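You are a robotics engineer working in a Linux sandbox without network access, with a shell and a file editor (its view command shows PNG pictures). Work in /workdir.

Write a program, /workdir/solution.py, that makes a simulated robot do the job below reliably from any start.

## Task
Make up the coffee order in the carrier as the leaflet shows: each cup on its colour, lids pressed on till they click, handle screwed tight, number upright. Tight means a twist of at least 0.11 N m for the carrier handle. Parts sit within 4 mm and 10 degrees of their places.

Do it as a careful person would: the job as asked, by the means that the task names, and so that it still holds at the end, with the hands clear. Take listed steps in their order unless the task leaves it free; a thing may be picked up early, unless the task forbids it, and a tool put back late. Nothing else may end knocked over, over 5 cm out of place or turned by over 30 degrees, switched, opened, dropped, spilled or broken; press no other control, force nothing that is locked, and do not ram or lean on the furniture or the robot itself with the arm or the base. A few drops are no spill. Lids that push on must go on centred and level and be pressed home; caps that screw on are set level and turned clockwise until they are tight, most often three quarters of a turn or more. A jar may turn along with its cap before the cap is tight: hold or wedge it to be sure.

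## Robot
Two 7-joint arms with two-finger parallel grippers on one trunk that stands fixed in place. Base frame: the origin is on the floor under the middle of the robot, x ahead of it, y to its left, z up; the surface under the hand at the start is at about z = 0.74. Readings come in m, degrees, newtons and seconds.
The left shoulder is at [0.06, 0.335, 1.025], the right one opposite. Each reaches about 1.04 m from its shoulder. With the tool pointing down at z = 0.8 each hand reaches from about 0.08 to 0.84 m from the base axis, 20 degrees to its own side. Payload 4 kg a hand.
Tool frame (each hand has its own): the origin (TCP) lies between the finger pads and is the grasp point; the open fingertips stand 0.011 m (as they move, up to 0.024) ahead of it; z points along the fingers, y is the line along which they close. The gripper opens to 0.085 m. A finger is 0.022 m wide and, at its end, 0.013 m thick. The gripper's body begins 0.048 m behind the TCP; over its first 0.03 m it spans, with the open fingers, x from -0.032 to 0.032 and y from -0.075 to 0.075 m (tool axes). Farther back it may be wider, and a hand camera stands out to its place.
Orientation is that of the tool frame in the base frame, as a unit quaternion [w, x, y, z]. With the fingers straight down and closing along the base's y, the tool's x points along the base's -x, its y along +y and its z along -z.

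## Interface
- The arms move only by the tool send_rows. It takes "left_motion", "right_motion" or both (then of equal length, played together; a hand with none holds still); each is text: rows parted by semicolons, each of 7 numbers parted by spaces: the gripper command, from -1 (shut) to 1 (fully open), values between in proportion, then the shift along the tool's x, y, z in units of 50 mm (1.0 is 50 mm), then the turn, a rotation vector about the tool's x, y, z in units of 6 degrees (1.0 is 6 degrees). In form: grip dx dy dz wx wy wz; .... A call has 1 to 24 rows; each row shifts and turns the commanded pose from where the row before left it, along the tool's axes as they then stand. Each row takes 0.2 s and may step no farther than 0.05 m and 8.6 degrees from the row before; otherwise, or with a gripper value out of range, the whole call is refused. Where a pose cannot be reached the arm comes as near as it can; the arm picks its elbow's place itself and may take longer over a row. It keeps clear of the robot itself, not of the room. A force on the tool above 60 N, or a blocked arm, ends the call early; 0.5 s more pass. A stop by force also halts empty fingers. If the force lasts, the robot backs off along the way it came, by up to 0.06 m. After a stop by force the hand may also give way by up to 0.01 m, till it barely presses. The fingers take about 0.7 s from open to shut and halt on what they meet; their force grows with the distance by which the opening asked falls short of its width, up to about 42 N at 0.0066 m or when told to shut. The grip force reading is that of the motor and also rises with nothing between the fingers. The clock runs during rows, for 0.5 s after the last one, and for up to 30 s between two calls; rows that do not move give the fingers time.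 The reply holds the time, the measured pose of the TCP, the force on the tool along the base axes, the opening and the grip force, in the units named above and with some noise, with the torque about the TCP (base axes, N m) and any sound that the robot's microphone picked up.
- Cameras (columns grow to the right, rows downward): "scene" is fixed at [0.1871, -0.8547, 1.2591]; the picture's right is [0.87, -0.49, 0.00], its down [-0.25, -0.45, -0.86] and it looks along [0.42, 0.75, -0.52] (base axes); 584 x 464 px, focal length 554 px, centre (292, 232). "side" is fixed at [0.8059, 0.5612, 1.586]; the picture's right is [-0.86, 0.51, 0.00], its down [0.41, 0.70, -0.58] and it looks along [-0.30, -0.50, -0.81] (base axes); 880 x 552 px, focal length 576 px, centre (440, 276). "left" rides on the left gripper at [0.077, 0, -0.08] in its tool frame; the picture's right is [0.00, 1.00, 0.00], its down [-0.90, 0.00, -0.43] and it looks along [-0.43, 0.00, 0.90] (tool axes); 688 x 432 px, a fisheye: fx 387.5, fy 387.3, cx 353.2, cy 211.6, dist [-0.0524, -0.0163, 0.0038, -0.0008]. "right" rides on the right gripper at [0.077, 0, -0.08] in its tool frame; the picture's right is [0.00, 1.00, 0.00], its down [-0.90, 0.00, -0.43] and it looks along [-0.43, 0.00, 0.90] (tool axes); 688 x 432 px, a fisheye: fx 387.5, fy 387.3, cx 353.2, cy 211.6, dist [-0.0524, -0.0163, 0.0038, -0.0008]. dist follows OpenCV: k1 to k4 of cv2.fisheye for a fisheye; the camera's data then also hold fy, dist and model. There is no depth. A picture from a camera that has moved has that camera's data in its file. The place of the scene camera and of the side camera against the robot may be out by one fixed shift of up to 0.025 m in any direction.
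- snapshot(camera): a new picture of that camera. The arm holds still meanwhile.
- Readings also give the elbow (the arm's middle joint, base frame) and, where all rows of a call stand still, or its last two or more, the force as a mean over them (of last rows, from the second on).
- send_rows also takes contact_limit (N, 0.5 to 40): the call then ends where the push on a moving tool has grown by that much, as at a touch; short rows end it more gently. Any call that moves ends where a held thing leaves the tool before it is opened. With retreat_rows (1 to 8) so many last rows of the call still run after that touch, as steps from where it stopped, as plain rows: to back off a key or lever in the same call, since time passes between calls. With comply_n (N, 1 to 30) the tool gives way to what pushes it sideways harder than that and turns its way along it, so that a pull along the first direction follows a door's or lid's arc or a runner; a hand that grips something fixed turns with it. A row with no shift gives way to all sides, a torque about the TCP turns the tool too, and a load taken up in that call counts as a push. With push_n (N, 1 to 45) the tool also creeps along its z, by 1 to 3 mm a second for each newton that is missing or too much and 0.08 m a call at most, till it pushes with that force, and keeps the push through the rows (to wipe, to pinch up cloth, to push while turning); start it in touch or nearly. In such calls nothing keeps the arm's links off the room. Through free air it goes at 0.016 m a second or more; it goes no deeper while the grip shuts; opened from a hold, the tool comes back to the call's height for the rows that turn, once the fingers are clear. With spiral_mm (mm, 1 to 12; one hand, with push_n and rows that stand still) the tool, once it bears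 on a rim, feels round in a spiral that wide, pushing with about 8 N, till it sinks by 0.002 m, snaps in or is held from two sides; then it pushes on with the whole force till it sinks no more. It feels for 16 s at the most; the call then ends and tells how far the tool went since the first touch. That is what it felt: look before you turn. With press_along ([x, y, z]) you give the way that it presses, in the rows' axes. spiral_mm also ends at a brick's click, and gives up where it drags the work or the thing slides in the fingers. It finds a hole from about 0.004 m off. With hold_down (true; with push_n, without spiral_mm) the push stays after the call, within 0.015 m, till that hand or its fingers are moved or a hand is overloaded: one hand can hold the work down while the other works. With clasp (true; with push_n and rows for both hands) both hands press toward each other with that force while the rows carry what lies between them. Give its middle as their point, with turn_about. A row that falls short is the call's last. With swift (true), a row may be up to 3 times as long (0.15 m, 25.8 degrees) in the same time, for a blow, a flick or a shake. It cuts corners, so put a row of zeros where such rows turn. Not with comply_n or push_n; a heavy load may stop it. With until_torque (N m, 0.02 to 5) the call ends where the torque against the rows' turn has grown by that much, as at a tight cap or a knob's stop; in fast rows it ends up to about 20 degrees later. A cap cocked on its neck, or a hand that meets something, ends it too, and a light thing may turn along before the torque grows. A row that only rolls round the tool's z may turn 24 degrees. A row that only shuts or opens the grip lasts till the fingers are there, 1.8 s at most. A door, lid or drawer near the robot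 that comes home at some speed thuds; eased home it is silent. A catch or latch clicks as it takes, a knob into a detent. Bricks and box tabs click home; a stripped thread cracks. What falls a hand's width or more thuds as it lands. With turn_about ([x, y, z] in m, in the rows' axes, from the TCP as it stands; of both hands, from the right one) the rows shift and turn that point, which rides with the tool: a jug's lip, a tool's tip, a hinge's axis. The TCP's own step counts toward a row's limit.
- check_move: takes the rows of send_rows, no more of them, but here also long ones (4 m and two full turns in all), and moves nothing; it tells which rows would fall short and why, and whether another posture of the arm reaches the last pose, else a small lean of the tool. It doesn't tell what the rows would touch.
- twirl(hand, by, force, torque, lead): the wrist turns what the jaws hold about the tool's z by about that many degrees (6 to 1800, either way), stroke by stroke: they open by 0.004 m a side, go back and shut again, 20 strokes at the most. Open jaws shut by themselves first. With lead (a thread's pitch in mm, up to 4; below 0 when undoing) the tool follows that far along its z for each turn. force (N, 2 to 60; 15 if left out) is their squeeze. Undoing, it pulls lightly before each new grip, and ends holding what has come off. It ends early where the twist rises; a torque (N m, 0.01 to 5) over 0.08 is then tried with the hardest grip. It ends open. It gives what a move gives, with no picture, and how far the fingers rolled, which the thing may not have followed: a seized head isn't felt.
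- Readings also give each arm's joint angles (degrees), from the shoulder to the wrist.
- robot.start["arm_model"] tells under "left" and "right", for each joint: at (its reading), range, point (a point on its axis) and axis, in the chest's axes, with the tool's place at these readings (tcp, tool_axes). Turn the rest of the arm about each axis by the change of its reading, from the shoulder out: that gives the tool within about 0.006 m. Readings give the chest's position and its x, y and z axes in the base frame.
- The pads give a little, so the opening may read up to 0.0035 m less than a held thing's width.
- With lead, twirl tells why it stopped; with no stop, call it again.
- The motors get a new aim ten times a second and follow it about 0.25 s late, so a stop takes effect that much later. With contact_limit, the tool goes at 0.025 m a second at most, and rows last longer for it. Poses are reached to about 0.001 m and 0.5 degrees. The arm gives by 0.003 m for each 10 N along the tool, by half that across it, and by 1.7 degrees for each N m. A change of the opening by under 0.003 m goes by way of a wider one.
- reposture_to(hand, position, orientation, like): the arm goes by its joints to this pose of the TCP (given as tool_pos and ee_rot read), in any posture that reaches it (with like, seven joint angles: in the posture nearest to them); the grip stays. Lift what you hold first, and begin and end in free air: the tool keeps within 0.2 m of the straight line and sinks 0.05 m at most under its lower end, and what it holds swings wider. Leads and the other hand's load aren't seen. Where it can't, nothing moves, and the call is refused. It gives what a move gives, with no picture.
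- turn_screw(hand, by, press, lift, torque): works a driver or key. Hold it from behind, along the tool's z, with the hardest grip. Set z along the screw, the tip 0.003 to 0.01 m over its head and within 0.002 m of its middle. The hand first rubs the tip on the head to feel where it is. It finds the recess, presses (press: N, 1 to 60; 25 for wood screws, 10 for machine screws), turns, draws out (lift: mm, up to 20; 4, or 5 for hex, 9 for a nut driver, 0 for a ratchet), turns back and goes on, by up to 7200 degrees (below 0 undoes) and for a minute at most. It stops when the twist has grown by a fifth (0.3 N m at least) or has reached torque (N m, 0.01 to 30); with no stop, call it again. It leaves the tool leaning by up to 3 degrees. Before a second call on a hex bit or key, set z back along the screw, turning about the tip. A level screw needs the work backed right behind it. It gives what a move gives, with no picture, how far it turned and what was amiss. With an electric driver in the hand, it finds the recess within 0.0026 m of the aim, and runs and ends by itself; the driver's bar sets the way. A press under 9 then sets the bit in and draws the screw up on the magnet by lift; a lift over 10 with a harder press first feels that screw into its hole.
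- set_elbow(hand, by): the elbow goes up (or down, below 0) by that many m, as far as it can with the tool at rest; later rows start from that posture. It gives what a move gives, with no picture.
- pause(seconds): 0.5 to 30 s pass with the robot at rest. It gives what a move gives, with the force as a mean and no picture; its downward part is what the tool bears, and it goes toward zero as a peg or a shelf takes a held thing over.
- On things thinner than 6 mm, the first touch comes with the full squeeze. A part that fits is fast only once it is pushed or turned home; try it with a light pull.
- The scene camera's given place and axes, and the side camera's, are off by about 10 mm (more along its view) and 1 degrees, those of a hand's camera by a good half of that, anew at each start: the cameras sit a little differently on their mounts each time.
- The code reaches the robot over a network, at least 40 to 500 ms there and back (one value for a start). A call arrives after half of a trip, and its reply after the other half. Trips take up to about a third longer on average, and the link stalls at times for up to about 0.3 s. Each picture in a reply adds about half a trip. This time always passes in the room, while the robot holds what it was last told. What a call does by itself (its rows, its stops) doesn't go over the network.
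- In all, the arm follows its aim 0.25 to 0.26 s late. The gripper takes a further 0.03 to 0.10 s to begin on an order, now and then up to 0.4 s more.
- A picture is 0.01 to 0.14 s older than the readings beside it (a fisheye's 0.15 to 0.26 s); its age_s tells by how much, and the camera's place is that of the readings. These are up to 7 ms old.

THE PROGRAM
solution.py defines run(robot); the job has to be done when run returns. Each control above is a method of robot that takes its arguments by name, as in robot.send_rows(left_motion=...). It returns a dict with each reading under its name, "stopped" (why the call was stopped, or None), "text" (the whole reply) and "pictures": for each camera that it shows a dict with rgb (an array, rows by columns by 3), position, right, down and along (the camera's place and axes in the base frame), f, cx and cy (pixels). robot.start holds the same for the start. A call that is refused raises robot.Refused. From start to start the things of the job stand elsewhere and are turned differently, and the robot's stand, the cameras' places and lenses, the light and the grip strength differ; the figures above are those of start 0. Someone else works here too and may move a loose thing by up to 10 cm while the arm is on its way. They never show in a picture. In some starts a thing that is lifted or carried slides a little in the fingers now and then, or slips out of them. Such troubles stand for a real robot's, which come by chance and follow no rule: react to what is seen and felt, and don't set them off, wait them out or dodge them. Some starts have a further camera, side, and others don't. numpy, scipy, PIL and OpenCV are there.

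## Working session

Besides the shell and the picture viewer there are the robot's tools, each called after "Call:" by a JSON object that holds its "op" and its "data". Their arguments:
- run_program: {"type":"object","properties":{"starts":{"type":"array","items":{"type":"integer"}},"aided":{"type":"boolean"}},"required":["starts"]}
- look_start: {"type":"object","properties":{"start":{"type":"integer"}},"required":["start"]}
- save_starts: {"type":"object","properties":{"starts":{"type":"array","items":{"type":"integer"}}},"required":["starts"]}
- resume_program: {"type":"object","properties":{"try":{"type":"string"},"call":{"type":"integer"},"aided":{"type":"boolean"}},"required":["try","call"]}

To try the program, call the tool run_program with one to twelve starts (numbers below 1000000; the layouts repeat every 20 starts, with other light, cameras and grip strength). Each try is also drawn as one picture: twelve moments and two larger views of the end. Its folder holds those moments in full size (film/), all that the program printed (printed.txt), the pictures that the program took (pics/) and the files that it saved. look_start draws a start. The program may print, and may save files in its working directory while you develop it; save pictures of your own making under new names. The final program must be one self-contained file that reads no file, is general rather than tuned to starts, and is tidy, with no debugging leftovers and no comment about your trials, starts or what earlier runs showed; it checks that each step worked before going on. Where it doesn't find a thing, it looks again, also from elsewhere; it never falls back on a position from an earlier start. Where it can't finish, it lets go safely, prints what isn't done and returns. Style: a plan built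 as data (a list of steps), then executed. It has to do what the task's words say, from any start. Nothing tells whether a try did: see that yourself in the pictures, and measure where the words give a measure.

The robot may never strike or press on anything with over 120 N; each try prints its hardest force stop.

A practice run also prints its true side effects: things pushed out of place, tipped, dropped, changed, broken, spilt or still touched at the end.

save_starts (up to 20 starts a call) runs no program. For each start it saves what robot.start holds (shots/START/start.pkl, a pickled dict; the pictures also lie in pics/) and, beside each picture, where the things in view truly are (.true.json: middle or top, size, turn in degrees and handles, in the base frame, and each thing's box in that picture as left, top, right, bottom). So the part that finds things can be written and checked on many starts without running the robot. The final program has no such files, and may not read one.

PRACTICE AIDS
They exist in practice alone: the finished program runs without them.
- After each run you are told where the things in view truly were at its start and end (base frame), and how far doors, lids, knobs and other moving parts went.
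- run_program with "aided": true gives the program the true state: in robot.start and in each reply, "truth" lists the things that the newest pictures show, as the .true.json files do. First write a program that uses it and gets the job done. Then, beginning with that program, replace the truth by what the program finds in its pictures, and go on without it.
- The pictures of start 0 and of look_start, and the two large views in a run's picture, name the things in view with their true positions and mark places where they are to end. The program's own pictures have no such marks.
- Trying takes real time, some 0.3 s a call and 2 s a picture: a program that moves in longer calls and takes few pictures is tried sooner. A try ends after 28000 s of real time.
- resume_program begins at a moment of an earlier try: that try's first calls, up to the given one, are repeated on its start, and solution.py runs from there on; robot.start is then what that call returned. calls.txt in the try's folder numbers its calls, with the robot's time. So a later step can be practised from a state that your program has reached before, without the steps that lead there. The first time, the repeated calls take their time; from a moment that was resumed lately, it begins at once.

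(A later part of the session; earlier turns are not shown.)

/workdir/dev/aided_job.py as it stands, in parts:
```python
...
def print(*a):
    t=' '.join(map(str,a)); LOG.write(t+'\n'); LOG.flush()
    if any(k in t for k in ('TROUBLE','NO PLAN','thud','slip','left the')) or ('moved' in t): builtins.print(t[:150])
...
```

Call:
{"op": "run_program", "data": {"starts": [104,110,112,115,119,101], "aided": true}}

```text
start 104: the program ran to its end; ended at 524 s after 304 calls; force stops 0; side effects: none; picture: runs/009_start104/film.png
truly, at the start (base frame, m): cup carrier middle [0.372, 0.12, 0.754], turned -90.0 degrees; red espresso cup middle [0.308, 0.353, 0.771], turned 36.0 degrees; green espresso cup middle [0.595, 0.363, 0.771], turned 141.0 degrees; blue espresso cup middle [0.413, 0.333, 0.771], turned -15.0 degrees; yellow espresso cup middle [0.332, 0.537, 0.771], turned -171.0 degrees; milk portion middle [0.717, 0.334, 0.753], turned 132.0 degrees; wrapped biscuit middle [0.606, -0.091, 0.784], turned -90.0 degrees; milk portion middle [0.581, 0.277, 0.753], turned 142.0 degrees; wrapped biscuit middle [0.607, -0.156, 0.784], turned -90.0 degrees; number tag middle [0.606, -0.019, 0.784], turned -90.0 degrees; espresso lid middle [0.354, -0.06, 0.748], turned 168.0 degrees; espresso lid middle [0.247, -0.209, 0.748], turned 50.0 degrees; espresso lid middle [0.504, -0.33, 0.748], turned -29.0 degrees; espresso lid middle [0.456, -0.189, 0.748], turned -4.0 degrees; carrier handle middle [0.59, 0.188, 0.797], turned -156.0 degrees; wooden caddy middle [0.606, -0.061, 0.755], turned -90.0 degrees
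truly, at the end (base frame, m): cup carrier middle [0.372, 0.12, 0.754], turned -90.0 degrees; red espresso cup middle [0.432, 0.193, 0.776], turned 49.0 degrees; green espresso cup middle [0.431, 0.046, 0.776], turned 100.0 degrees; blue espresso cup middle [0.343, 0.195, 0.776], turned -41.0 degrees; yellow espresso cup middle [0.342, 0.047, 0.776], turned 71.0 degrees; milk portion middle [0.329, 0.12, 0.758], turned -80.0 degrees; wrapped biscuit middle [0.286, 0.194, 0.775], turned -90.0 degrees; milk portion middle [0.444, 0.121, 0.758], turned 109.0 degrees; wrapped biscuit middle [0.286, 0.046, 0.775], turned -90.0 degrees; number tag middle [0.286, 0.12, 0.775], turned -90.0 degrees; espresso lid middle [0.343, 0.195, 0.81], turned -120.0 degrees; espresso lid middle [0.342, 0.047, 0.81], turned 111.0 degrees; espresso lid middle [0.432, 0.193, 0.81], turned 70.0 degrees; espresso lid middle [0.431, 0.046, 0.81], turned 71.0 degrees; carrier handle middle [0.387, 0.12, 0.815], turned -170.0 degrees; wooden caddy middle [0.606, -0.061, 0.755], turned -90.0 degrees
    moved biscuit held [ 1.  0. -4.] tilt 1 at carry 481.1

start 110: the program ran to its end; ended at 429 s after 273 calls; force stops 0; side effects: none; picture: runs/009_start110/film.png
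truly, at the start (base frame, m): cup carrier middle [0.506, -0.107, 0.754], turned -87.0 degrees; red espresso cup middle [0.507, 0.106, 0.771], turned 19.0 degrees; green espresso cup middle [0.712, 0.047, 0.771], turned 28.0 degrees; blue espresso cup middle [0.484, 0.258, 0.771], turned 99.0 degrees; yellow espresso cup middle [0.7, 0.236, 0.771], turned -118.0 degrees; milk portion middle [0.652, 0.137, 0.753], turned -20.0 degrees; wrapped biscuit middle [0.628, -0.402, 0.784], turned -91.0 degrees; milk portion middle [0.391, 0.238, 0.753], turned 95.0 degrees; wrapped biscuit middle [0.626, -0.467, 0.784], turned -91.0 degrees; number tag middle [0.629, -0.33, 0.784], turned -91.0 degrees; espresso lid middle [0.705, -0.17, 0.748], turned -126.0 degrees; espresso lid middle [0.458, -0.435, 0.748], turned -97.0 degrees; espresso lid middle [0.749, -0.421, 0.748], turned 105.0 degrees; espresso lid middle [0.465, -0.558, 0.748], turned 66.0 degrees; carrier handle middle [0.415, -0.323, 0.797], turned -24.0 degrees; wooden caddy middle [0.628, -0.372, 0.755], turned -91.0 degrees
truly, at the end (base frame, m): cup carrier middle [0.506, -0.107, 0.754], turned -87.0 degrees; red espresso cup middle [0.56, -0.029, 0.776], turned -27.0 degrees; green espresso cup middle [0.569, -0.178, 0.776], turned 62.0 degrees; blue espresso cup middle [0.473, -0.034, 0.776], turned 73.0 degrees; yellow espresso cup middle [0.48, -0.182, 0.776], turned -157.0 degrees; milk portion middle [0.464, -0.11, 0.758], turned -87.0 degrees; wrapped biscuit middle [0.416, -0.039, 0.775], turned -87.0 degrees; milk portion middle [0.58, -0.103, 0.758], turned 113.0 degrees; wrapped biscuit middle [0.424, -0.185, 0.775], turned -87.0 degrees; number tag middle [0.419, -0.111, 0.775], turned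 -87.0 degrees; espresso lid middle [0.473, -0.034, 0.81], turned -137.0 degrees; espresso lid middle [0.569, -0.178, 0.81], turned -19.0 degrees; espresso lid middle [0.48, -0.182, 0.81], turned 94.0 degrees; espresso lid middle [0.56, -0.029, 0.81], turned 174.0 degrees; carrier handle middle [0.521, -0.106, 0.815], turned 3.0 degrees; wooden caddy middle [0.628, -0.372, 0.755], turned -91.0 degrees
    moved tag  [-2.  0.  0.] tilt 3 at placed 428.2

start 112: the program ran to its end; ended at 402 s after 292 calls; force stops 0; side effects: none; picture: runs/009_start112/film.png
truly, at the start (base frame, m): cup carrier middle [0.448, 0.017, 0.754], turned -89.0 degrees; red espresso cup middle [0.424, 0.202, 0.771], turned 179.0 degrees; green espresso cup middle [0.438, 0.409, 0.771], turned 103.0 degrees; blue espresso cup middle [0.39, 0.285, 0.771], turned -100.0 degrees; yellow espresso cup middle [0.708, 0.381, 0.771], turned -88.0 degrees; milk portion middle [0.621, 0.259, 0.753], turned -169.0 degrees; wrapped biscuit middle [0.61, -0.317, 0.784], turned -91.0 degrees; milk portion middle [0.618, 0.169, 0.753], turned 56.0 degrees; wrapped biscuit middle [0.609, -0.382, 0.784], turned -91.0 degrees; number tag middle [0.611, -0.245, 0.784], turned -91.0 degrees; espresso lid middle [0.377, -0.194, 0.748], turned -19.0 degrees; espresso lid middle [0.419, -0.4, 0.748], turned -153.0 degrees; espresso lid middle [0.626, -0.076, 0.748], turned -68.0 degrees; espresso lid middle [0.493, -0.277, 0.748], turned -20.0 degrees; carrier handle middle [0.713, -0.363, 0.797], turned -55.0 degrees; wooden caddy middle [0.61, -0.287, 0.755], turned -91.0 degrees
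truly, at the end (base frame, m): cup carrier middle [0.448, 0.017, 0.754], turned -89.0 degrees; red espresso cup middle [0.505, 0.092, 0.776], turned -159.0 degrees; green espresso cup middle [0.508, -0.055, 0.776], turned 91.0 degrees; blue espresso cup middle [0.417, 0.091, 0.776], turned 119.0 degrees; yellow espresso cup middle [0.42, -0.057, 0.776], turned -161.0 degrees; milk portion middle [0.521, 0.019, 0.758], turned 161.0 degrees; wrapped biscuit middle [0.361, 0.09, 0.775], turned -89.0 degrees; milk portion middle [0.405, 0.016, 0.758], turned -10.0 degrees; wrapped biscuit middle [0.364, -0.06, 0.775], turned -89.0 degrees; number tag middle [0.361, 0.015, 0.775], turned -89.0 degrees; espresso lid middle [0.42, -0.057, 0.81], turned -4.0 degrees; espresso lid middle [0.508, -0.055, 0.81], turned -69.0 degrees; espresso lid middle [0.417, 0.091, 0.81], turned -50.0 degrees; espresso lid middle [0.505, 0.092, 0.81], turned 61.0 degrees; carrier handle middle [0.463, 0.017, 0.815], turned -3.0 degrees; wooden caddy middle [0.61, -0.287, 0.755], turned -91.0 degrees
    moved handle  [-0. -0. -2.] tilt 0 at placed 84.7
    > send_rows 163.1 ['stopped in row 8 (left hand): the held thing left the tool; the commanded pose is now the measured one']
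TROUBLE the left hand did not arrive (stopped in row 8 (left hand): the held thing left the tool; the commanded pose is now the measured one)
    moved green cup  [ 6. 12.  0.] tilt 0 at trouble 165.4
TROUBLE no grip
    moved lid  [ 5. 80.  0.] tilt 0 at trouble 251.5
    moved biscuit held [ 1. -1. -4.] tilt 1 at carry 351.1

start 115: the program crashed; ended at 31 s after 26 calls; force stops 0; side effects: none; picture: runs/009_start115/film.png
truly, at the start (base frame, m): cup carrier middle [0.577, -0.083, 0.754], turned -90.0 degrees; red espresso cup middle [0.661, 0.128, 0.771], turned 78.0 degrees; green espresso cup middle [0.803, 0.102, 0.771], turned -101.0 degrees; blue espresso cup middle [0.501, 0.383, 0.771], turned 138.0 degrees; yellow espresso cup middle [0.79, -0.005, 0.771], turned 173.0 degrees; milk portion middle [0.751, -0.127, 0.753], turned -71.0 degrees; wrapped biscuit middle [0.744, -0.366, 0.784], turned -95.0 degrees; milk portion middle [0.69, 0.287, 0.753], turned -68.0 degrees; wrapped biscuit middle [0.738, -0.431, 0.784], turned -95.0 degrees; number tag middle [0.751, -0.295, 0.784], turned -95.0 degrees; espresso lid middle [0.51, -0.32, 0.748], turned -179.0 degrees; espresso lid middle [0.518, -0.414, 0.748], turned 67.0 degrees; espresso lid middle [0.646, -0.255, 0.748], turned -89.0 degrees; espresso lid middle [0.635, -0.484, 0.748], turned -50.0 degrees; carrier handle middle [0.591, -0.321, 0.797], turned 132.0 degrees; wooden caddy middle [0.747, -0.337, 0.755], turned -95.0 degrees
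truly, at the end (base frame, m): cup carrier middle [0.577, -0.083, 0.754], turned -90.0 degrees; red espresso cup middle [0.661, 0.128, 0.771], turned 78.0 degrees; green espresso cup middle [0.803, 0.102, 0.771], turned -101.0 degrees; blue espresso cup middle [0.501, 0.383, 0.771], turned 138.0 degrees; yellow espresso cup middle [0.79, -0.005, 0.771], turned 173.0 degrees; milk portion middle [0.751, -0.127, 0.753], turned -71.0 degrees; wrapped biscuit middle [0.744, -0.366, 0.784], turned -95.0 degrees; milk portion middle [0.69, 0.287, 0.753], turned -68.0 degrees; wrapped biscuit middle [0.738, -0.431, 0.784], turned -95.0 degrees; number tag middle [0.751, -0.295, 0.784], turned -95.0 degrees; espresso lid middle [0.51, -0.32, 0.748], turned -179.0 degrees; espresso lid middle [0.518, -0.414, 0.748], turned 67.0 degrees; espresso lid middle [0.646, -0.255, 0.748], turned -89.0 degrees; espresso lid middle [0.635, -0.484, 0.748], turned -50.0 degrees; carrier handle middle [0.591, -0.321, 0.797], turned 132.0 degrees; wooden caddy middle [0.747, -0.337, 0.755], turned -95.0 degrees
Traceback (most recent call last):
  File "solution.py", line 609, in run
    j.survey()
    ~~~~~~~~^^
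  File "solution.py", line 558, in survey
    arm.travel(s.view(arm,c[:3,3]+(0,0,0.02),d,az+rel,p),s.relief(),0.9); s.look(arm,'calib')
    ~~~~~~~~~~^^^^^^^^^^^^^^^^^^^^^^^^^^^^^^^^^^^^^^^^^^^^^^^^^^^^^^^^^^
  File "solution.py", line 408, in travel
    raise Trouble(f"the {self.side} hand has no clear way")
<run_path>.Trouble: the left hand has no clear way

start 119: the program ran to its end; ended at 388 s after 277 calls; force stops 0; side effects: none; picture: runs/009_start119/film.png
truly, at the start (base frame, m): cup carrier middle [0.417, 0.099, 0.754], turned -12.0 degrees; red espresso cup middle [0.354, 0.328, 0.771], turned 131.0 degrees; green espresso cup middle [0.631, 0.471, 0.771], turned -45.0 degrees; blue espresso cup middle [0.453, 0.434, 0.771], turned 147.0 degrees; yellow espresso cup middle [0.518, 0.294, 0.771], turned 79.0 degrees; milk portion middle [0.629, 0.086, 0.753], turned -138.0 degrees; wrapped biscuit middle [0.58, -0.2, 0.784], turned -90.0 degrees; milk portion middle [0.588, 0.368, 0.753], turned -177.0 degrees; wrapped biscuit middle [0.58, -0.265, 0.784], turned -90.0 degrees; number tag middle [0.58, -0.128, 0.784], turned -90.0 degrees; espresso lid middle [0.45, -0.166, 0.748], turned -104.0 degrees; espresso lid middle [0.38, -0.371, 0.748], turned 154.0 degrees; espresso lid middle [0.731, -0.232, 0.748], turned -103.0 degrees; espresso lid middle [0.464, -0.271, 0.748], turned 105.0 degrees; carrier handle middle [0.595, -0.009, 0.797], turned 11.0 degrees; wooden caddy middle [0.58, -0.17, 0.755], turned -90.0 degrees
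truly, at the end (base frame, m): cup carrier middle [0.416, 0.099, 0.754], turned -12.0 degrees; red espresso cup middle [0.356, 0.173, 0.776], turned 108.0 degrees; green espresso cup middle [0.501, 0.141, 0.776], turned -147.0 degrees; blue espresso cup middle [0.337, 0.087, 0.776], turned 118.0 degrees; yellow espresso cup middle [0.482, 0.055, 0.776], turned 128.0 degrees; milk portion middle [0.407, 0.057, 0.758], turned -113.0 degrees; wrapped biscuit middle [0.326, 0.031, 0.775], turned -12.0 degrees; milk portion middle [0.432, 0.171, 0.758], turned 179.0 degrees; wrapped biscuit middle [0.469, -0.002, 0.775], turned -12.0 degrees; number tag middle [0.398, 0.014, 0.775], turned -12.0 degrees; espresso lid middle [0.337, 0.087, 0.81], turned -63.0 degrees; espresso lid middle [0.482, 0.055, 0.81], turned 117.0 degrees; espresso lid middle [0.501, 0.141, 0.81], turned -66.0 degrees; espresso lid middle [0.356, 0.173, 0.81], turned -153.0 degrees; carrier handle middle [0.419, 0.114, 0.815], turned 28.0 degrees; wooden caddy middle [0.58, -0.17, 0.755], turned -90.0 degrees
    moved red cup  [-2. -1. -2.] tilt 0 at placed 158.1
    moved green cup held [  1.   1. -13.] tilt 0 at carry 174.2
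    moved lid  [ 0. -1. -4.] tilt 0 at placed 252.6

start 101: the program crashed; ended at 45 s after 26 calls; force stops 0; side effects: none; picture: runs/009_start101/film.png
truly, at the start (base frame, m): cup carrier middle [0.599, -0.07, 0.754], turned -90.0 degrees; red espresso cup middle [0.774, -0.061, 0.771], turned 60.0 degrees; green espresso cup middle [0.53, 0.102, 0.771], turned 179.0 degrees; blue espresso cup middle [0.607, 0.251, 0.771], turned 130.0 degrees; yellow espresso cup middle [0.824, 0.334, 0.771], turned -82.0 degrees; milk portion middle [0.727, 0.106, 0.753], turned -20.0 degrees; wrapped biscuit middle [0.758, -0.347, 0.784], turned -90.0 degrees; milk portion middle [0.798, 0.06, 0.753], turned 103.0 degrees; wrapped biscuit middle [0.758, -0.412, 0.784], turned -90.0 degrees; number tag middle [0.758, -0.275, 0.784], turned -90.0 degrees; espresso lid middle [0.467, -0.246, 0.748], turned 108.0 degrees; espresso lid middle [0.669, -0.434, 0.748], turned -17.0 degrees; espresso lid middle [0.593, -0.323, 0.748], turned -84.0 degrees; espresso lid middle [0.484, -0.358, 0.748], turned 28.0 degrees; carrier handle middle [0.648, -0.237, 0.797], turned -111.0 degrees; wooden caddy middle [0.758, -0.317, 0.755], turned -90.0 degrees
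truly, at the end (base frame, m): cup carrier middle [0.599, -0.07, 0.754], turned -90.0 degrees; red espresso cup middle [0.774, -0.061, 0.771], turned 60.0 degrees; green espresso cup middle [0.53, 0.102, 0.771], turned 179.0 degrees; blue espresso cup middle [0.607, 0.251, 0.771], turned 130.0 degrees; yellow espresso cup middle [0.824, 0.334, 0.771], turned -82.0 degrees; milk portion middle [0.727, 0.106, 0.753], turned -20.0 degrees; wrapped biscuit middle [0.758, -0.347, 0.784], turned -90.0 degrees; milk portion middle [0.798, 0.06, 0.753], turned 103.0 degrees; wrapped biscuit middle [0.758, -0.412, 0.784], turned -90.0 degrees; number tag middle [0.758, -0.275, 0.784], turned -90.0 degrees; espresso lid middle [0.467, -0.246, 0.748], turned 108.0 degrees; espresso lid middle [0.669, -0.434, 0.748], turned -17.0 degrees; espresso lid middle [0.593, -0.323, 0.748], turned -84.0 degrees; espresso lid middle [0.484, -0.358, 0.748], turned 28.0 degrees; carrier handle middle [0.648, -0.237, 0.797], turned -111.0 degrees; wooden caddy middle [0.758, -0.317, 0.755], turned -90.0 degrees
Traceback (most recent call last):
  File "solution.py", line 609, in run
    j.survey()
    ~~~~~~~~^^
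  File "solution.py", line 558, in survey
    arm.travel(s.view(arm,c[:3,3]+(0,0,0.02),d,az+rel,p),s.relief(),0.9); s.look(arm,'calib')
    ~~~~~~~~~~^^^^^^^^^^^^^^^^^^^^^^^^^^^^^^^^^^^^^^^^^^^^^^^^^^^^^^^^^^
  File "solution.py", line 408, in travel
    raise Trouble(f"the {self.side} hand has no clear way")
<run_path>.Trouble: the left hand has no clear way
```

```bash
cd /workdir; grep -n -B12 -A12 "left the tool" runs/009_start112/verbose.txt | cut -c1-220 | head -40; echo ....; grep -n -B8 -A8 "no grip" runs/009_start112/verbose.txt | cut -c1-200; echo ....; grep -n -B4 -A8 "green cup held" runs/009_start119/verbose.txt | cut -c1-200;  grep -n -B4 -A8 "moved handle" runs/009_start112/verbose.txt | cut -c1-200
```

```text
16-   over 126.8 [0.4027 0.0132 0.8283] F [0.5, 0.7, 1.0] w 0.0355 7.5
17-    > send_rows 129.6 ['stopped in row 3 (left hand): touch']
18-   touch at [-0.4 -0.2 -0. ] [-0.3, 1.2, 0.5]
19-   seat [  0.2 -58.    5. ]
20-red cup left pitch 0 t 132.6
21-   gripped 142.7 [0.4237 0.2023 0.798 ] F [-0.2, 0.2, 3.0] w 0.0607 11.7
22-   over 145.8 [0.505  0.0924 0.8585] F [-0.3, 0.0, 0.0] w 0.0607 12.1
23-    > send_rows 149.2 ['stopped in row 4 (left hand): touch']
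24-   touch at [-0.3  0.8 -0.5] [-0.1, 0.8, -0.1]
25-   seat [-74.   43.3   5. ]
26-green cup left pitch 0 t 152.0
27-   gripped 160.5 [0.4373 0.4083 0.7977] F [-0.2, -0.5, -0.5] w 0.0606 10.4
28:    > send_rows 163.1 ['stopped in row 8 (left hand): the held thing left the tool; the commanded pose is now the measured one']
29:TROUBLE the left hand did not arrive (stopped in row 8 (left hand): the held thing left the tool; the commanded pose is now the measured one)
30-    moved green cup  [ 6. 12.  0.] tilt 0 at trouble 165.4
31-green cup left pitch 0 t 165.4
32-   gripped 172.8 [0.4442 0.4207 0.7976] F [-0.7, 0.1, 0.0] w 0.061 12.5
33-   over 180.1 [ 0.5074 -0.0569  0.8576] F [0.7, 0.4, -0.4] w 0.061 12.1
34-    > send_rows 183.6 ['stopped in row 4 (left hand): touch']
35-   touch at [-0.2  0.1 -0.6] [0.0, 0.9, -0.2]
36-   seat [73.  43.7  5. ]
37-blue cup left pitch -8 t 186.4
38-   gripped 195.1 [0.3903 0.2848 0.799 ] F [1.9, 0.4, 2.7] w 0.0603 9.6
39-   over 200.8 [0.416  0.0907 0.8602] F [0.2, -0.3, -0.6] w 0.0603 10.0
40-    > send_rows 204.1 ['stopped in row 4 (left hand): touch']
41-   touch at [ 0.   0.6 -0.4] [-1.0, 0.0, -0.8]
....
43-yellow cup left pitch 0 t 206.9
44-   gripped 217.6 [0.7075 0.3805 0.7967] F [-0.6, -1.0, 0.0] w 0.061 11.4
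45-   over 224.9 [ 0.4206 -0.0566  0.8572] F [-0.3, -0.3, -0.5] w 0.06 9.8
46-    > send_rows 229.0 ['stopped in row 4 (left hand): touch']
47-   touch at [ 0.4 -0.1  0.1] [0.3, 0.5, -0.5]
48-   seat [ 73.5 -44.3   5. ]
49-lid right pitch 0 t 231.8
50-   gripped 248.1 [ 0.4931 -0.2767  0.7677] F [0.4, 1.0, -0.3] w 0.0463 0.1
51:TROUBLE no grip
52-    moved lid  [ 5. 80.  0.] tilt 0 at trouble 251.5
53-lid right pitch 0 t 251.5
54-   gripped 260.6 [ 0.498  -0.1972  0.7679] F [-0.7, 0.5, 0.5] w 0.0516 14.4
55-   over 265.7 [0.5053 0.0915 0.8686] F [0.4, -0.2, -0.9] w 0.0516 14.3
56-    > send_rows 270.2 ['heard: snap', 'stopped in row 2 (right hand): touch']
57-   touch at [ 0.4  0.1 -0.6] [0.1, -0.2, -1.0]
58-   seat [-74.   43.3  62. ]
59-lid right pitch 0 t 272.8
....
24-    moved red cup  [-2. -1. -2.] tilt 0 at placed 158.1
25-   seat [-73.9  43.9   5. ]
26-green cup left pitch 0 t 158.1
27-   gripped 168.7 [0.6315 0.4715 0.7979] F [-0.6, -1.0, 3.3] w 0.0609 11.9
28:    moved green cup held [  1.   1. -13.] tilt 0 at carry 174.2
29-   over 174.2 [0.5    0.1421 0.8571] F [-0.3, -0.1, -0.6] w 0.0605 13.2
30-    > send_rows 178.7 ['stopped in row 4 (left hand): touch']
31-   touch at [0.4 0.3 0. ] [-1.1, 0.1, 0.1]
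32-   seat [74.4 43.8  5. ]
33-blue cup left pitch 8 t 181.7
34-   gripped 190.9 [0.4526 0.4347 0.7986] F [0.1, -0.9, 0.1] w 0.0601 11.4
35-   over 196.8 [0.3368 0.0878 0.8613] F [-0.4, -0.5, 0.1] w 0.0601 11.3
36-    > send_rows 200.3 ['stopped in row 4 (left hand): touch']
2-   gripped 71.3 [ 0.7133 -0.363   0.8558] F [-0.8, 0.1, 1.5] w 0.0375 19.5
3-   over 76.6 [0.462  0.0163 0.9135] F [-0.6, -1.1, 0.4] w 0.0375 19.6
4-    > send_rows 82.0 ['stopped in row 3 (right hand): touch']
5-   touch at [ 0.1 -0.2  3. ] [0.0, -1.2, -0.4]
6:    moved handle  [-0. -0. -2.] tilt 0 at placed 84.7
7-   seat [ 0.3 -0.  17.5]
8-milk left pitch -14 t 84.7
9-   gripped 99.8 [0.6247 0.2591 0.7801] F [-0.3, 0.3, 0.7] w 0.0355 9.6
10-   over 104.2 [0.524  0.0162 0.8294] F [-0.9, -0.7, -0.1] w 0.0355 9.9
11-    > send_rows 108.8 ['stopped in row 3 (left hand): touch']
12-   touch at [-0.4 -0.2 -0.2] [-0.3, 0.2, 0.6]
13-   seat [-0.7 58.   5. ]
14-milk left pitch -14 t 111.8
```

```bash
cd /workdir; grep -h -A2 "push \|moved red\|moved lid" runs/009_start119/verbose.txt | cut -c1-200 | head -40; grep -h "touch at" runs/009_start1{04,10,12,19}/verbose.txt | cut -c1-70 | awk '{printf "%s |", $0} NR%3==0{print ""}' | tr -s ' '
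```

```text
    moved red cup  [-2. -1. -2.] tilt 0 at placed 158.1
   seat [-73.9  43.9   5. ]
green cup left pitch 0 t 158.1
--
    moved lid  [ 0. -1. -4.] tilt 0 at placed 252.6
   seat [-73.9  43.9  62. ]
lid right pitch 0 t 252.6
 touch at [ 0.2 -0.3 0.4] [0.2, -0.2, -0.2] | touch at [-1.4 0.8 0.1] [0.1, -0.1, 1.6] | touch at [0.6 0.3 0. ] [0.1, 0.4, 1.6] |
 touch at [ 1. -1.8 -0.1] [0.2, 0.6, 0.4] | touch at [ 0.6 -0.5 0. ] [0.2, 1.0, 1.7] | touch at [ 0.4 0.7 -0.4] [-0.3, -0.8, 0.3] |
 touch at [0.2 1. 1.7] [0.1, -0.7, -0.8] | touch at [-0.3 0.3 -0.7] [0.5, 0.2, -0.9] | touch at [ 0.2 0.2 -0.5] [-0.9, -1.0, -0.4] |
 touch at [-0. -0.2 -0.7] [0.3, 0.6, -0.6] | touch at [ 0.6 1. -0.6] [0.4, 0.1, -0.1] | touch at [0.5 0.1 0. ] [-0.2, 0.0, 0.5] |
 touch at [ 0.6 -0.2 -0.5] [0.2, 0.0, 0.7] | touch at [0.4 0.4 0.2] [-3.1, 0.3, 0.9] | touch at [-0.1 -0. 0.1] [0.1, 0.3, 0.8] |
 touch at [ 0.1 -0. -0.1] [0.1, 0.1, 0.7] | touch at [ 0.3 -0.4 -0.1] [0.2, -0.6, -0.7] | touch at [ 0.5 -0.5 -0.4] [-0.3, -0.3, 0.1] |
 touch at [ 0.6 -0.1 -0.7] [0.4, 0.3, -0.8] | touch at [0.5 0.1 0.1] [-0.4, 0.6, 0.5] | touch at [ 0.2 -0.4 -0.3] [-0.4, -0.4, -1.3] |
 touch at [-0.1 0. -0.6] [0.9, -0.1, -0.4] | touch at [-0.2 -0.1 -0.3] [0.6, 0.3, -0.2] | touch at [ 0.2 -0.4 -0.6] [1.0, 0.3, -0.9] |
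 touch at [-0.5 0.1 -0.4] [-0.6, 0.8, -0.2] | touch at [0. 0.4 0. ] [-0.5, 0.8, 0.5] | touch at [-0.1 -0.2 0. ] [-0.1, 0.1, 0.8] |
 touch at [ 0.7 0.4 -0.1] [0.1, -0.4, 0.8] | touch at [ 0.1 -0.2 3. ] [0.0, -1.2, -0.4] | touch at [-0.4 -0.2 -0.2] [-0.3, 0.2, 0.6] |
 touch at [-0.4 -0.2 -0. ] [-0.3, 1.2, 0.5] | touch at [-0.3 0.8 -0.5] [-0.1, 0.8, -0.1] | touch at [-0.2 0.1 -0.6] [0.0, 0.9, -0.2] |
 touch at [ 0. 0.6 -0.4] [-1.0, 0.0, -0.8] | touch at [ 0.4 -0.1 0.1] [0.3, 0.5, -0.5] | touch at [ 0.4 0.1 -0.6] [0.1, -0.2, -1.0] |
 touch at [-0.5 -0.2 -0.5] [-0.6, -0.2, -0.4] | touch at [-0.2 -0.1 -0.4] [1.0, -0.6, 0.5] | touch at [ 0.3 0.4 -0.6] [0.1, -0.1, 0.1] |
 touch at [ 0.8 -0.9 -0.4] [0.0, 0.3, 0.5] | touch at [ 0.6 0.4 -0.1] [0.2, 0.0, -0.2] | touch at [-0.1 -0.5 -0.4] [0.6, -0.5, 0.1] |
 touch at [-0.2 -0.3 0.1] [0.2, -0.9, 0.8] | touch at [-0.1 -0. -0.5] [0.3, 0.8, -0.2] | touch at [-0.4 0.1 -0.4] [-0.2, 0.5, -0.6] |
 touch at [0.5 0.8 1.6] [0.9, -0.7, 0.1] | touch at [0.4 0.3 0. ] [-1.1, 0.1, 0.1] | touch at [-0.3 -0.3 -0.3] [0.0, 0.1, -0.5] |
 touch at [-0. 0.3 -0.2] [0.3, -0.2, 0.0] | touch at [-0.1 1.1 2.9] [-0.2, -0.2, -1.3] | touch at [-0.3 0.4 -0.6] [-0.3, 0.4, -0.9] |
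 touch at [ 0.6 -0.2 -0.6] [1.8, -2.8, 0.9] | touch at [ 0.4 0.2 -0.5] [0.9, -0.5, 0.1] | touch at [-0.4 -0.8 -0.3] [1.1, 0.3, -0.2] |
 touch at [-0.6 0.7 0.2] [-0.2, 0.3, 0.7] | touch at [-0.7 0.5 -0.3] [-1.1, -0.4, 0.7] |
```

```bash
cd /workdir; cat > dev/mont.py <<'E'
import pickle,sys,numpy as np,cv2
def mont(ims,cols,scale=1.0):
    ims=list(ims); h,w=ims[0].shape[:2]
    while len(ims)%cols: ims.append(np.zeros_like(ims[0]))
    m=np.vstack([np.hstack(ims[i:i+cols]) for i in range(0,len(ims),cols)])
    return cv2.resize(m,None,fx=scale,fy=scale,interpolation=cv2.INTER_AREA if scale<1 else cv2.INTER_CUBIC) if scale!=1 else m
def save(name,m): cv2.imwrite('/workdir/v/'+name+'.png',np.ascontiguousarray(m[...,::-1]) if m.ndim==3 else m)
E
cd dev; python - <<'E'
from mont import *
L=pickle.load(open('../runs/009_start104/log.pkl','rb'))
save('a',mont([e['pic']['rgb'] for e in L if e['tag']=='survey'],3,0.9))
ims=[]
for s in (110,112,115,119,101):
    L=pickle.load(open(f'../runs/009_start{s}/log.pkl','rb')); ims+=[e['pic']['rgb'] for e in L if e['tag']=='survey'][0:6:3]
L=pickle.load(open(f'../runs/008_start9/log.pkl','rb')); ims+=[e['pic']['rgb'] for e in L if e['tag']=='survey'][0:6:3]
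save('b',mont(ims,4,0.7))
E
```

```text
(no output)
```

View /workdir/v/a.png

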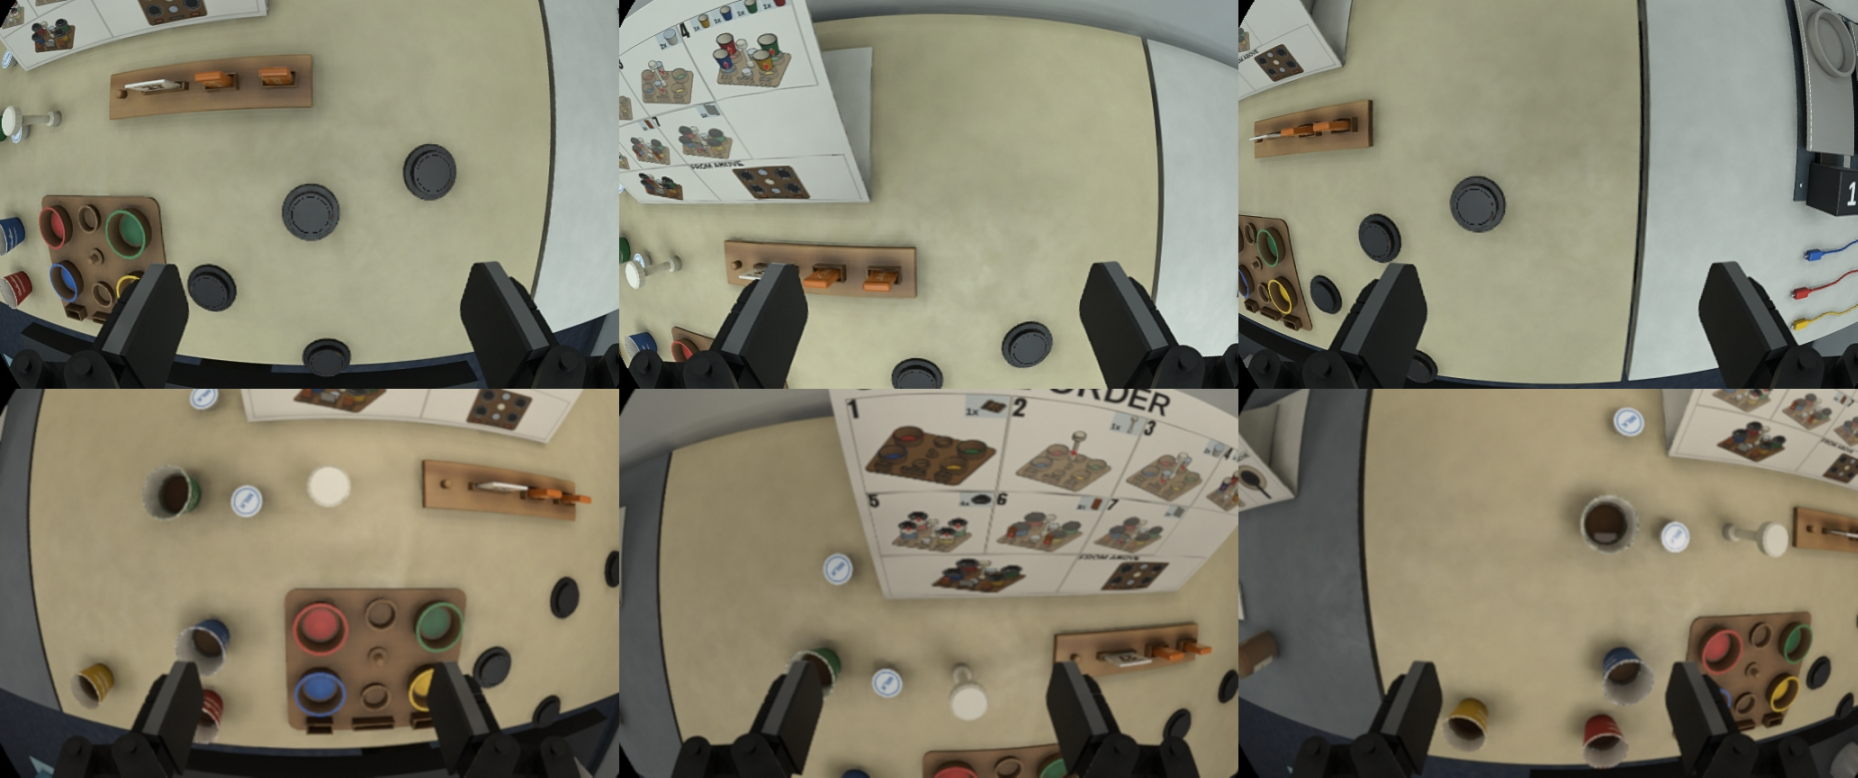

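View /workdir/v/b.png

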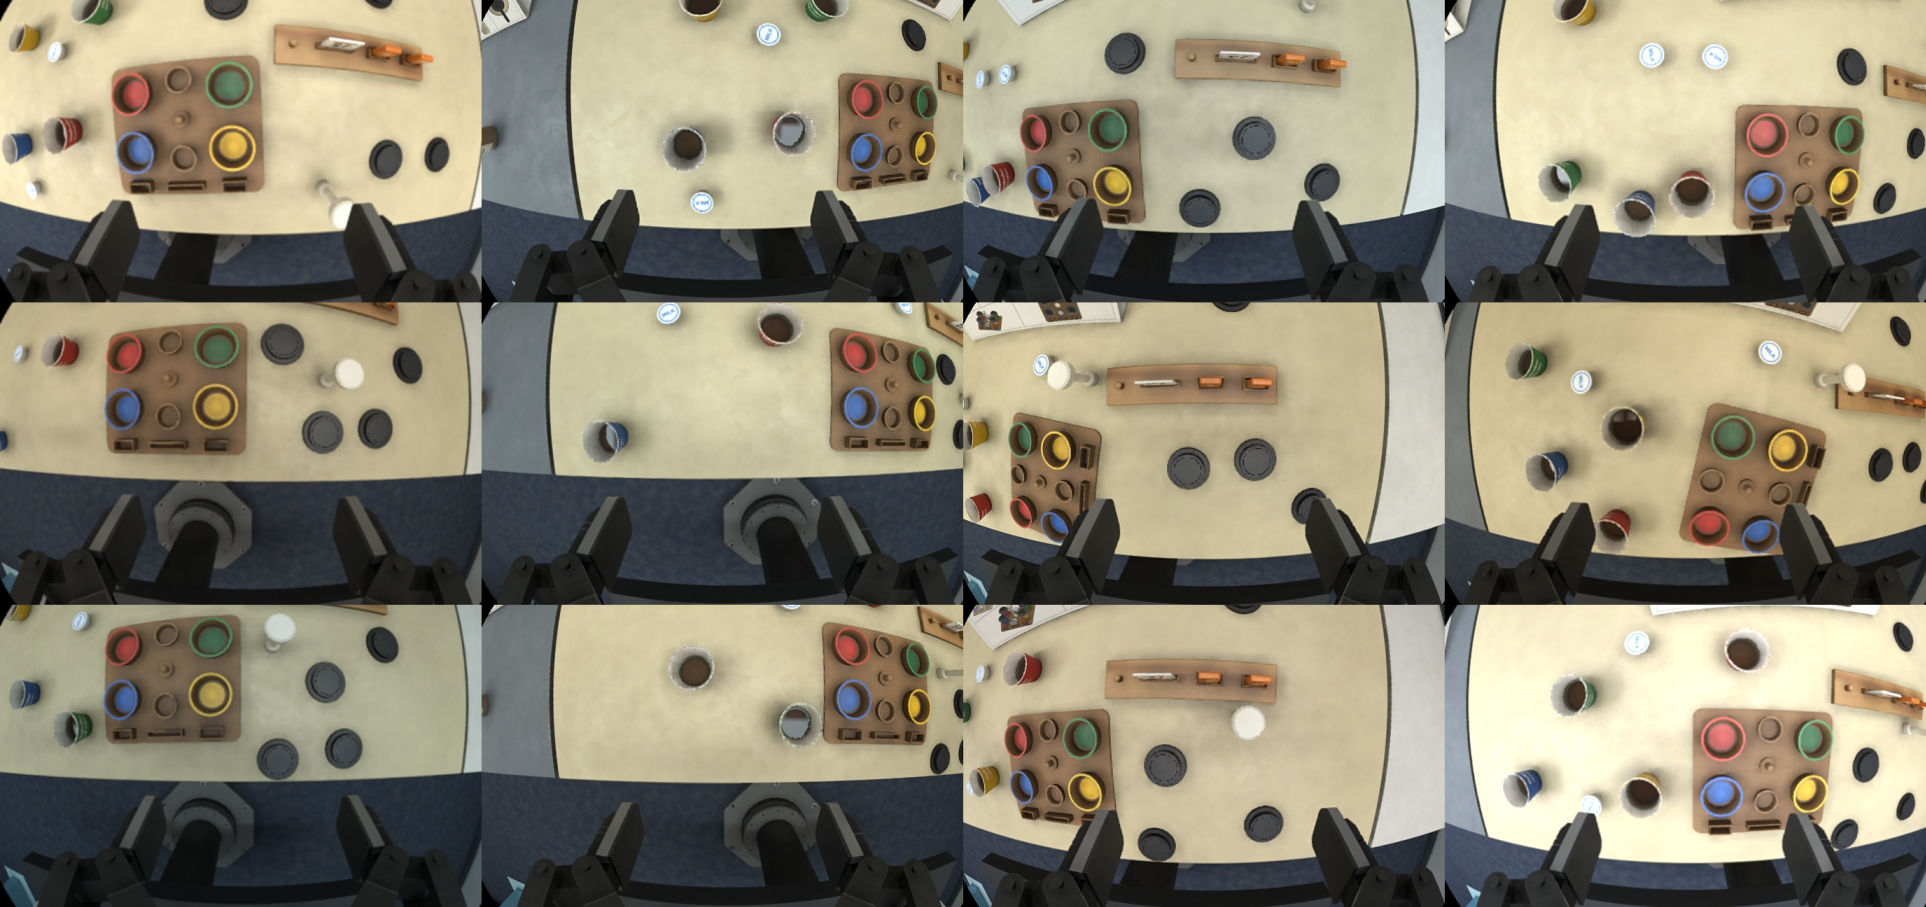

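```bash
cd /workdir; ls runs/009_start112 runs/009_start112/film | head -30; awk '$0 ~ /16[0-5]\.[0-9]/' runs/009_start112/calls.txt | cut -c1-420 | head -8; awk '$0 ~ /2(3[1-9]|4[0-8])\.[0-9] /' runs/009_start112/calls.txt | cut -c1-160 | head -14
```

```text
runs/009_start112:
calls.txt
film
film.png
log.pkl
pics
printed.txt
solution.py
verbose.txt

runs/009_start112/film:
00_0s.png
01_24s.png
02_46s.png
03_77s.png
04_98s.png
05_126s.png
06_149s.png
07_190s.png
08_223s.png
09_281s.png
10_332s.png
11_402s.png
119 160.5 s send_rows
120 160.8 s check_move
121 163.1 s send_rows
122 164.1 s send_rows
123 165.4 s send_rows
124 165.6 s snapshot
168 231.8 s send_rows
169 232.0 s snapshot
170 233.6 s check_move
171 239.1 s send_rows
172 240.6 s send_rows
173 240.8 s check_move
174 243.3 s send_rows
175 243.4 s snapshot
176 244.8 s send_rows
177 246.9 s send_rows
178 248.1 s send_rows
```

```bash
cd /workdir/dev; python - <<'E'
from mont import *
L=pickle.load(open('../runs/009_start112/log.pkl','rb'))
print([(i,e['tag'],e['thing'] and e['thing'][0]) for i,e in enumerate(L)][14:])
idx=[14,15,16,17,18,19,23,24,25,38,39,40]
save('a',mont([L[i]['pic']['rgb'] for i in idx],3,0.9))
E
```

```text
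[(14, 'pick', 'handle'), (15, 'carry', 'handle'), (16, 'placed', 'handle'), (17, 'pick', 'milk'), (18, 'carry', 'milk'), (19, 'placed', 'milk'), (20, 'pick', 'milk'), (21, 'carry', 'milk'), (22, 'placed', 'milk'), (23, 'pick', 'red cup'), (24, 'carry', 'red cup'), (25, 'placed', 'red cup'), (26, 'pick', 'green cup'), (27, 'trouble', None), (28, 'pick', 'green cup'), (29, 'carry', 'green cup'), (30, 'placed', 'green cup'), (31, 'pick', 'blue cup'), (32, 'carry', 'blue cup'), (33, 'placed', 'blue cup'), (34, 'pick', 'yellow cup'), (35, 'carry', 'yellow cup'), (36, 'placed', 'yellow cup'), (37, 'pick', 'lid'), (38, 'trouble', None), (39, 'pick', 'lid'), (40, 'carry', 'lid'), (41, 'placed', 'lid'), (42, 'pick', 'lid'), (43, 'carry', 'lid'), (44, 'placed', 'lid'), (45, 'pick', 'lid'), (46, 'carry', 'lid'), (47, 'placed', 'lid'), (48, 'pick', 'lid'), (49, 'carry', 'lid'), (50, 'placed', 'lid'), (51, 'pick', 'biscuit'), (52, 'carry', 'biscuit'), (53, 'placed', 'biscuit'), (54, 'pick', 'biscuit'), (55, 'carry', 'biscuit'), (56, 'placed', 'biscuit'), (57, 'pick', 'tag'), (58, 'carry', 'tag'), (59, 'placed', 'tag')]
```

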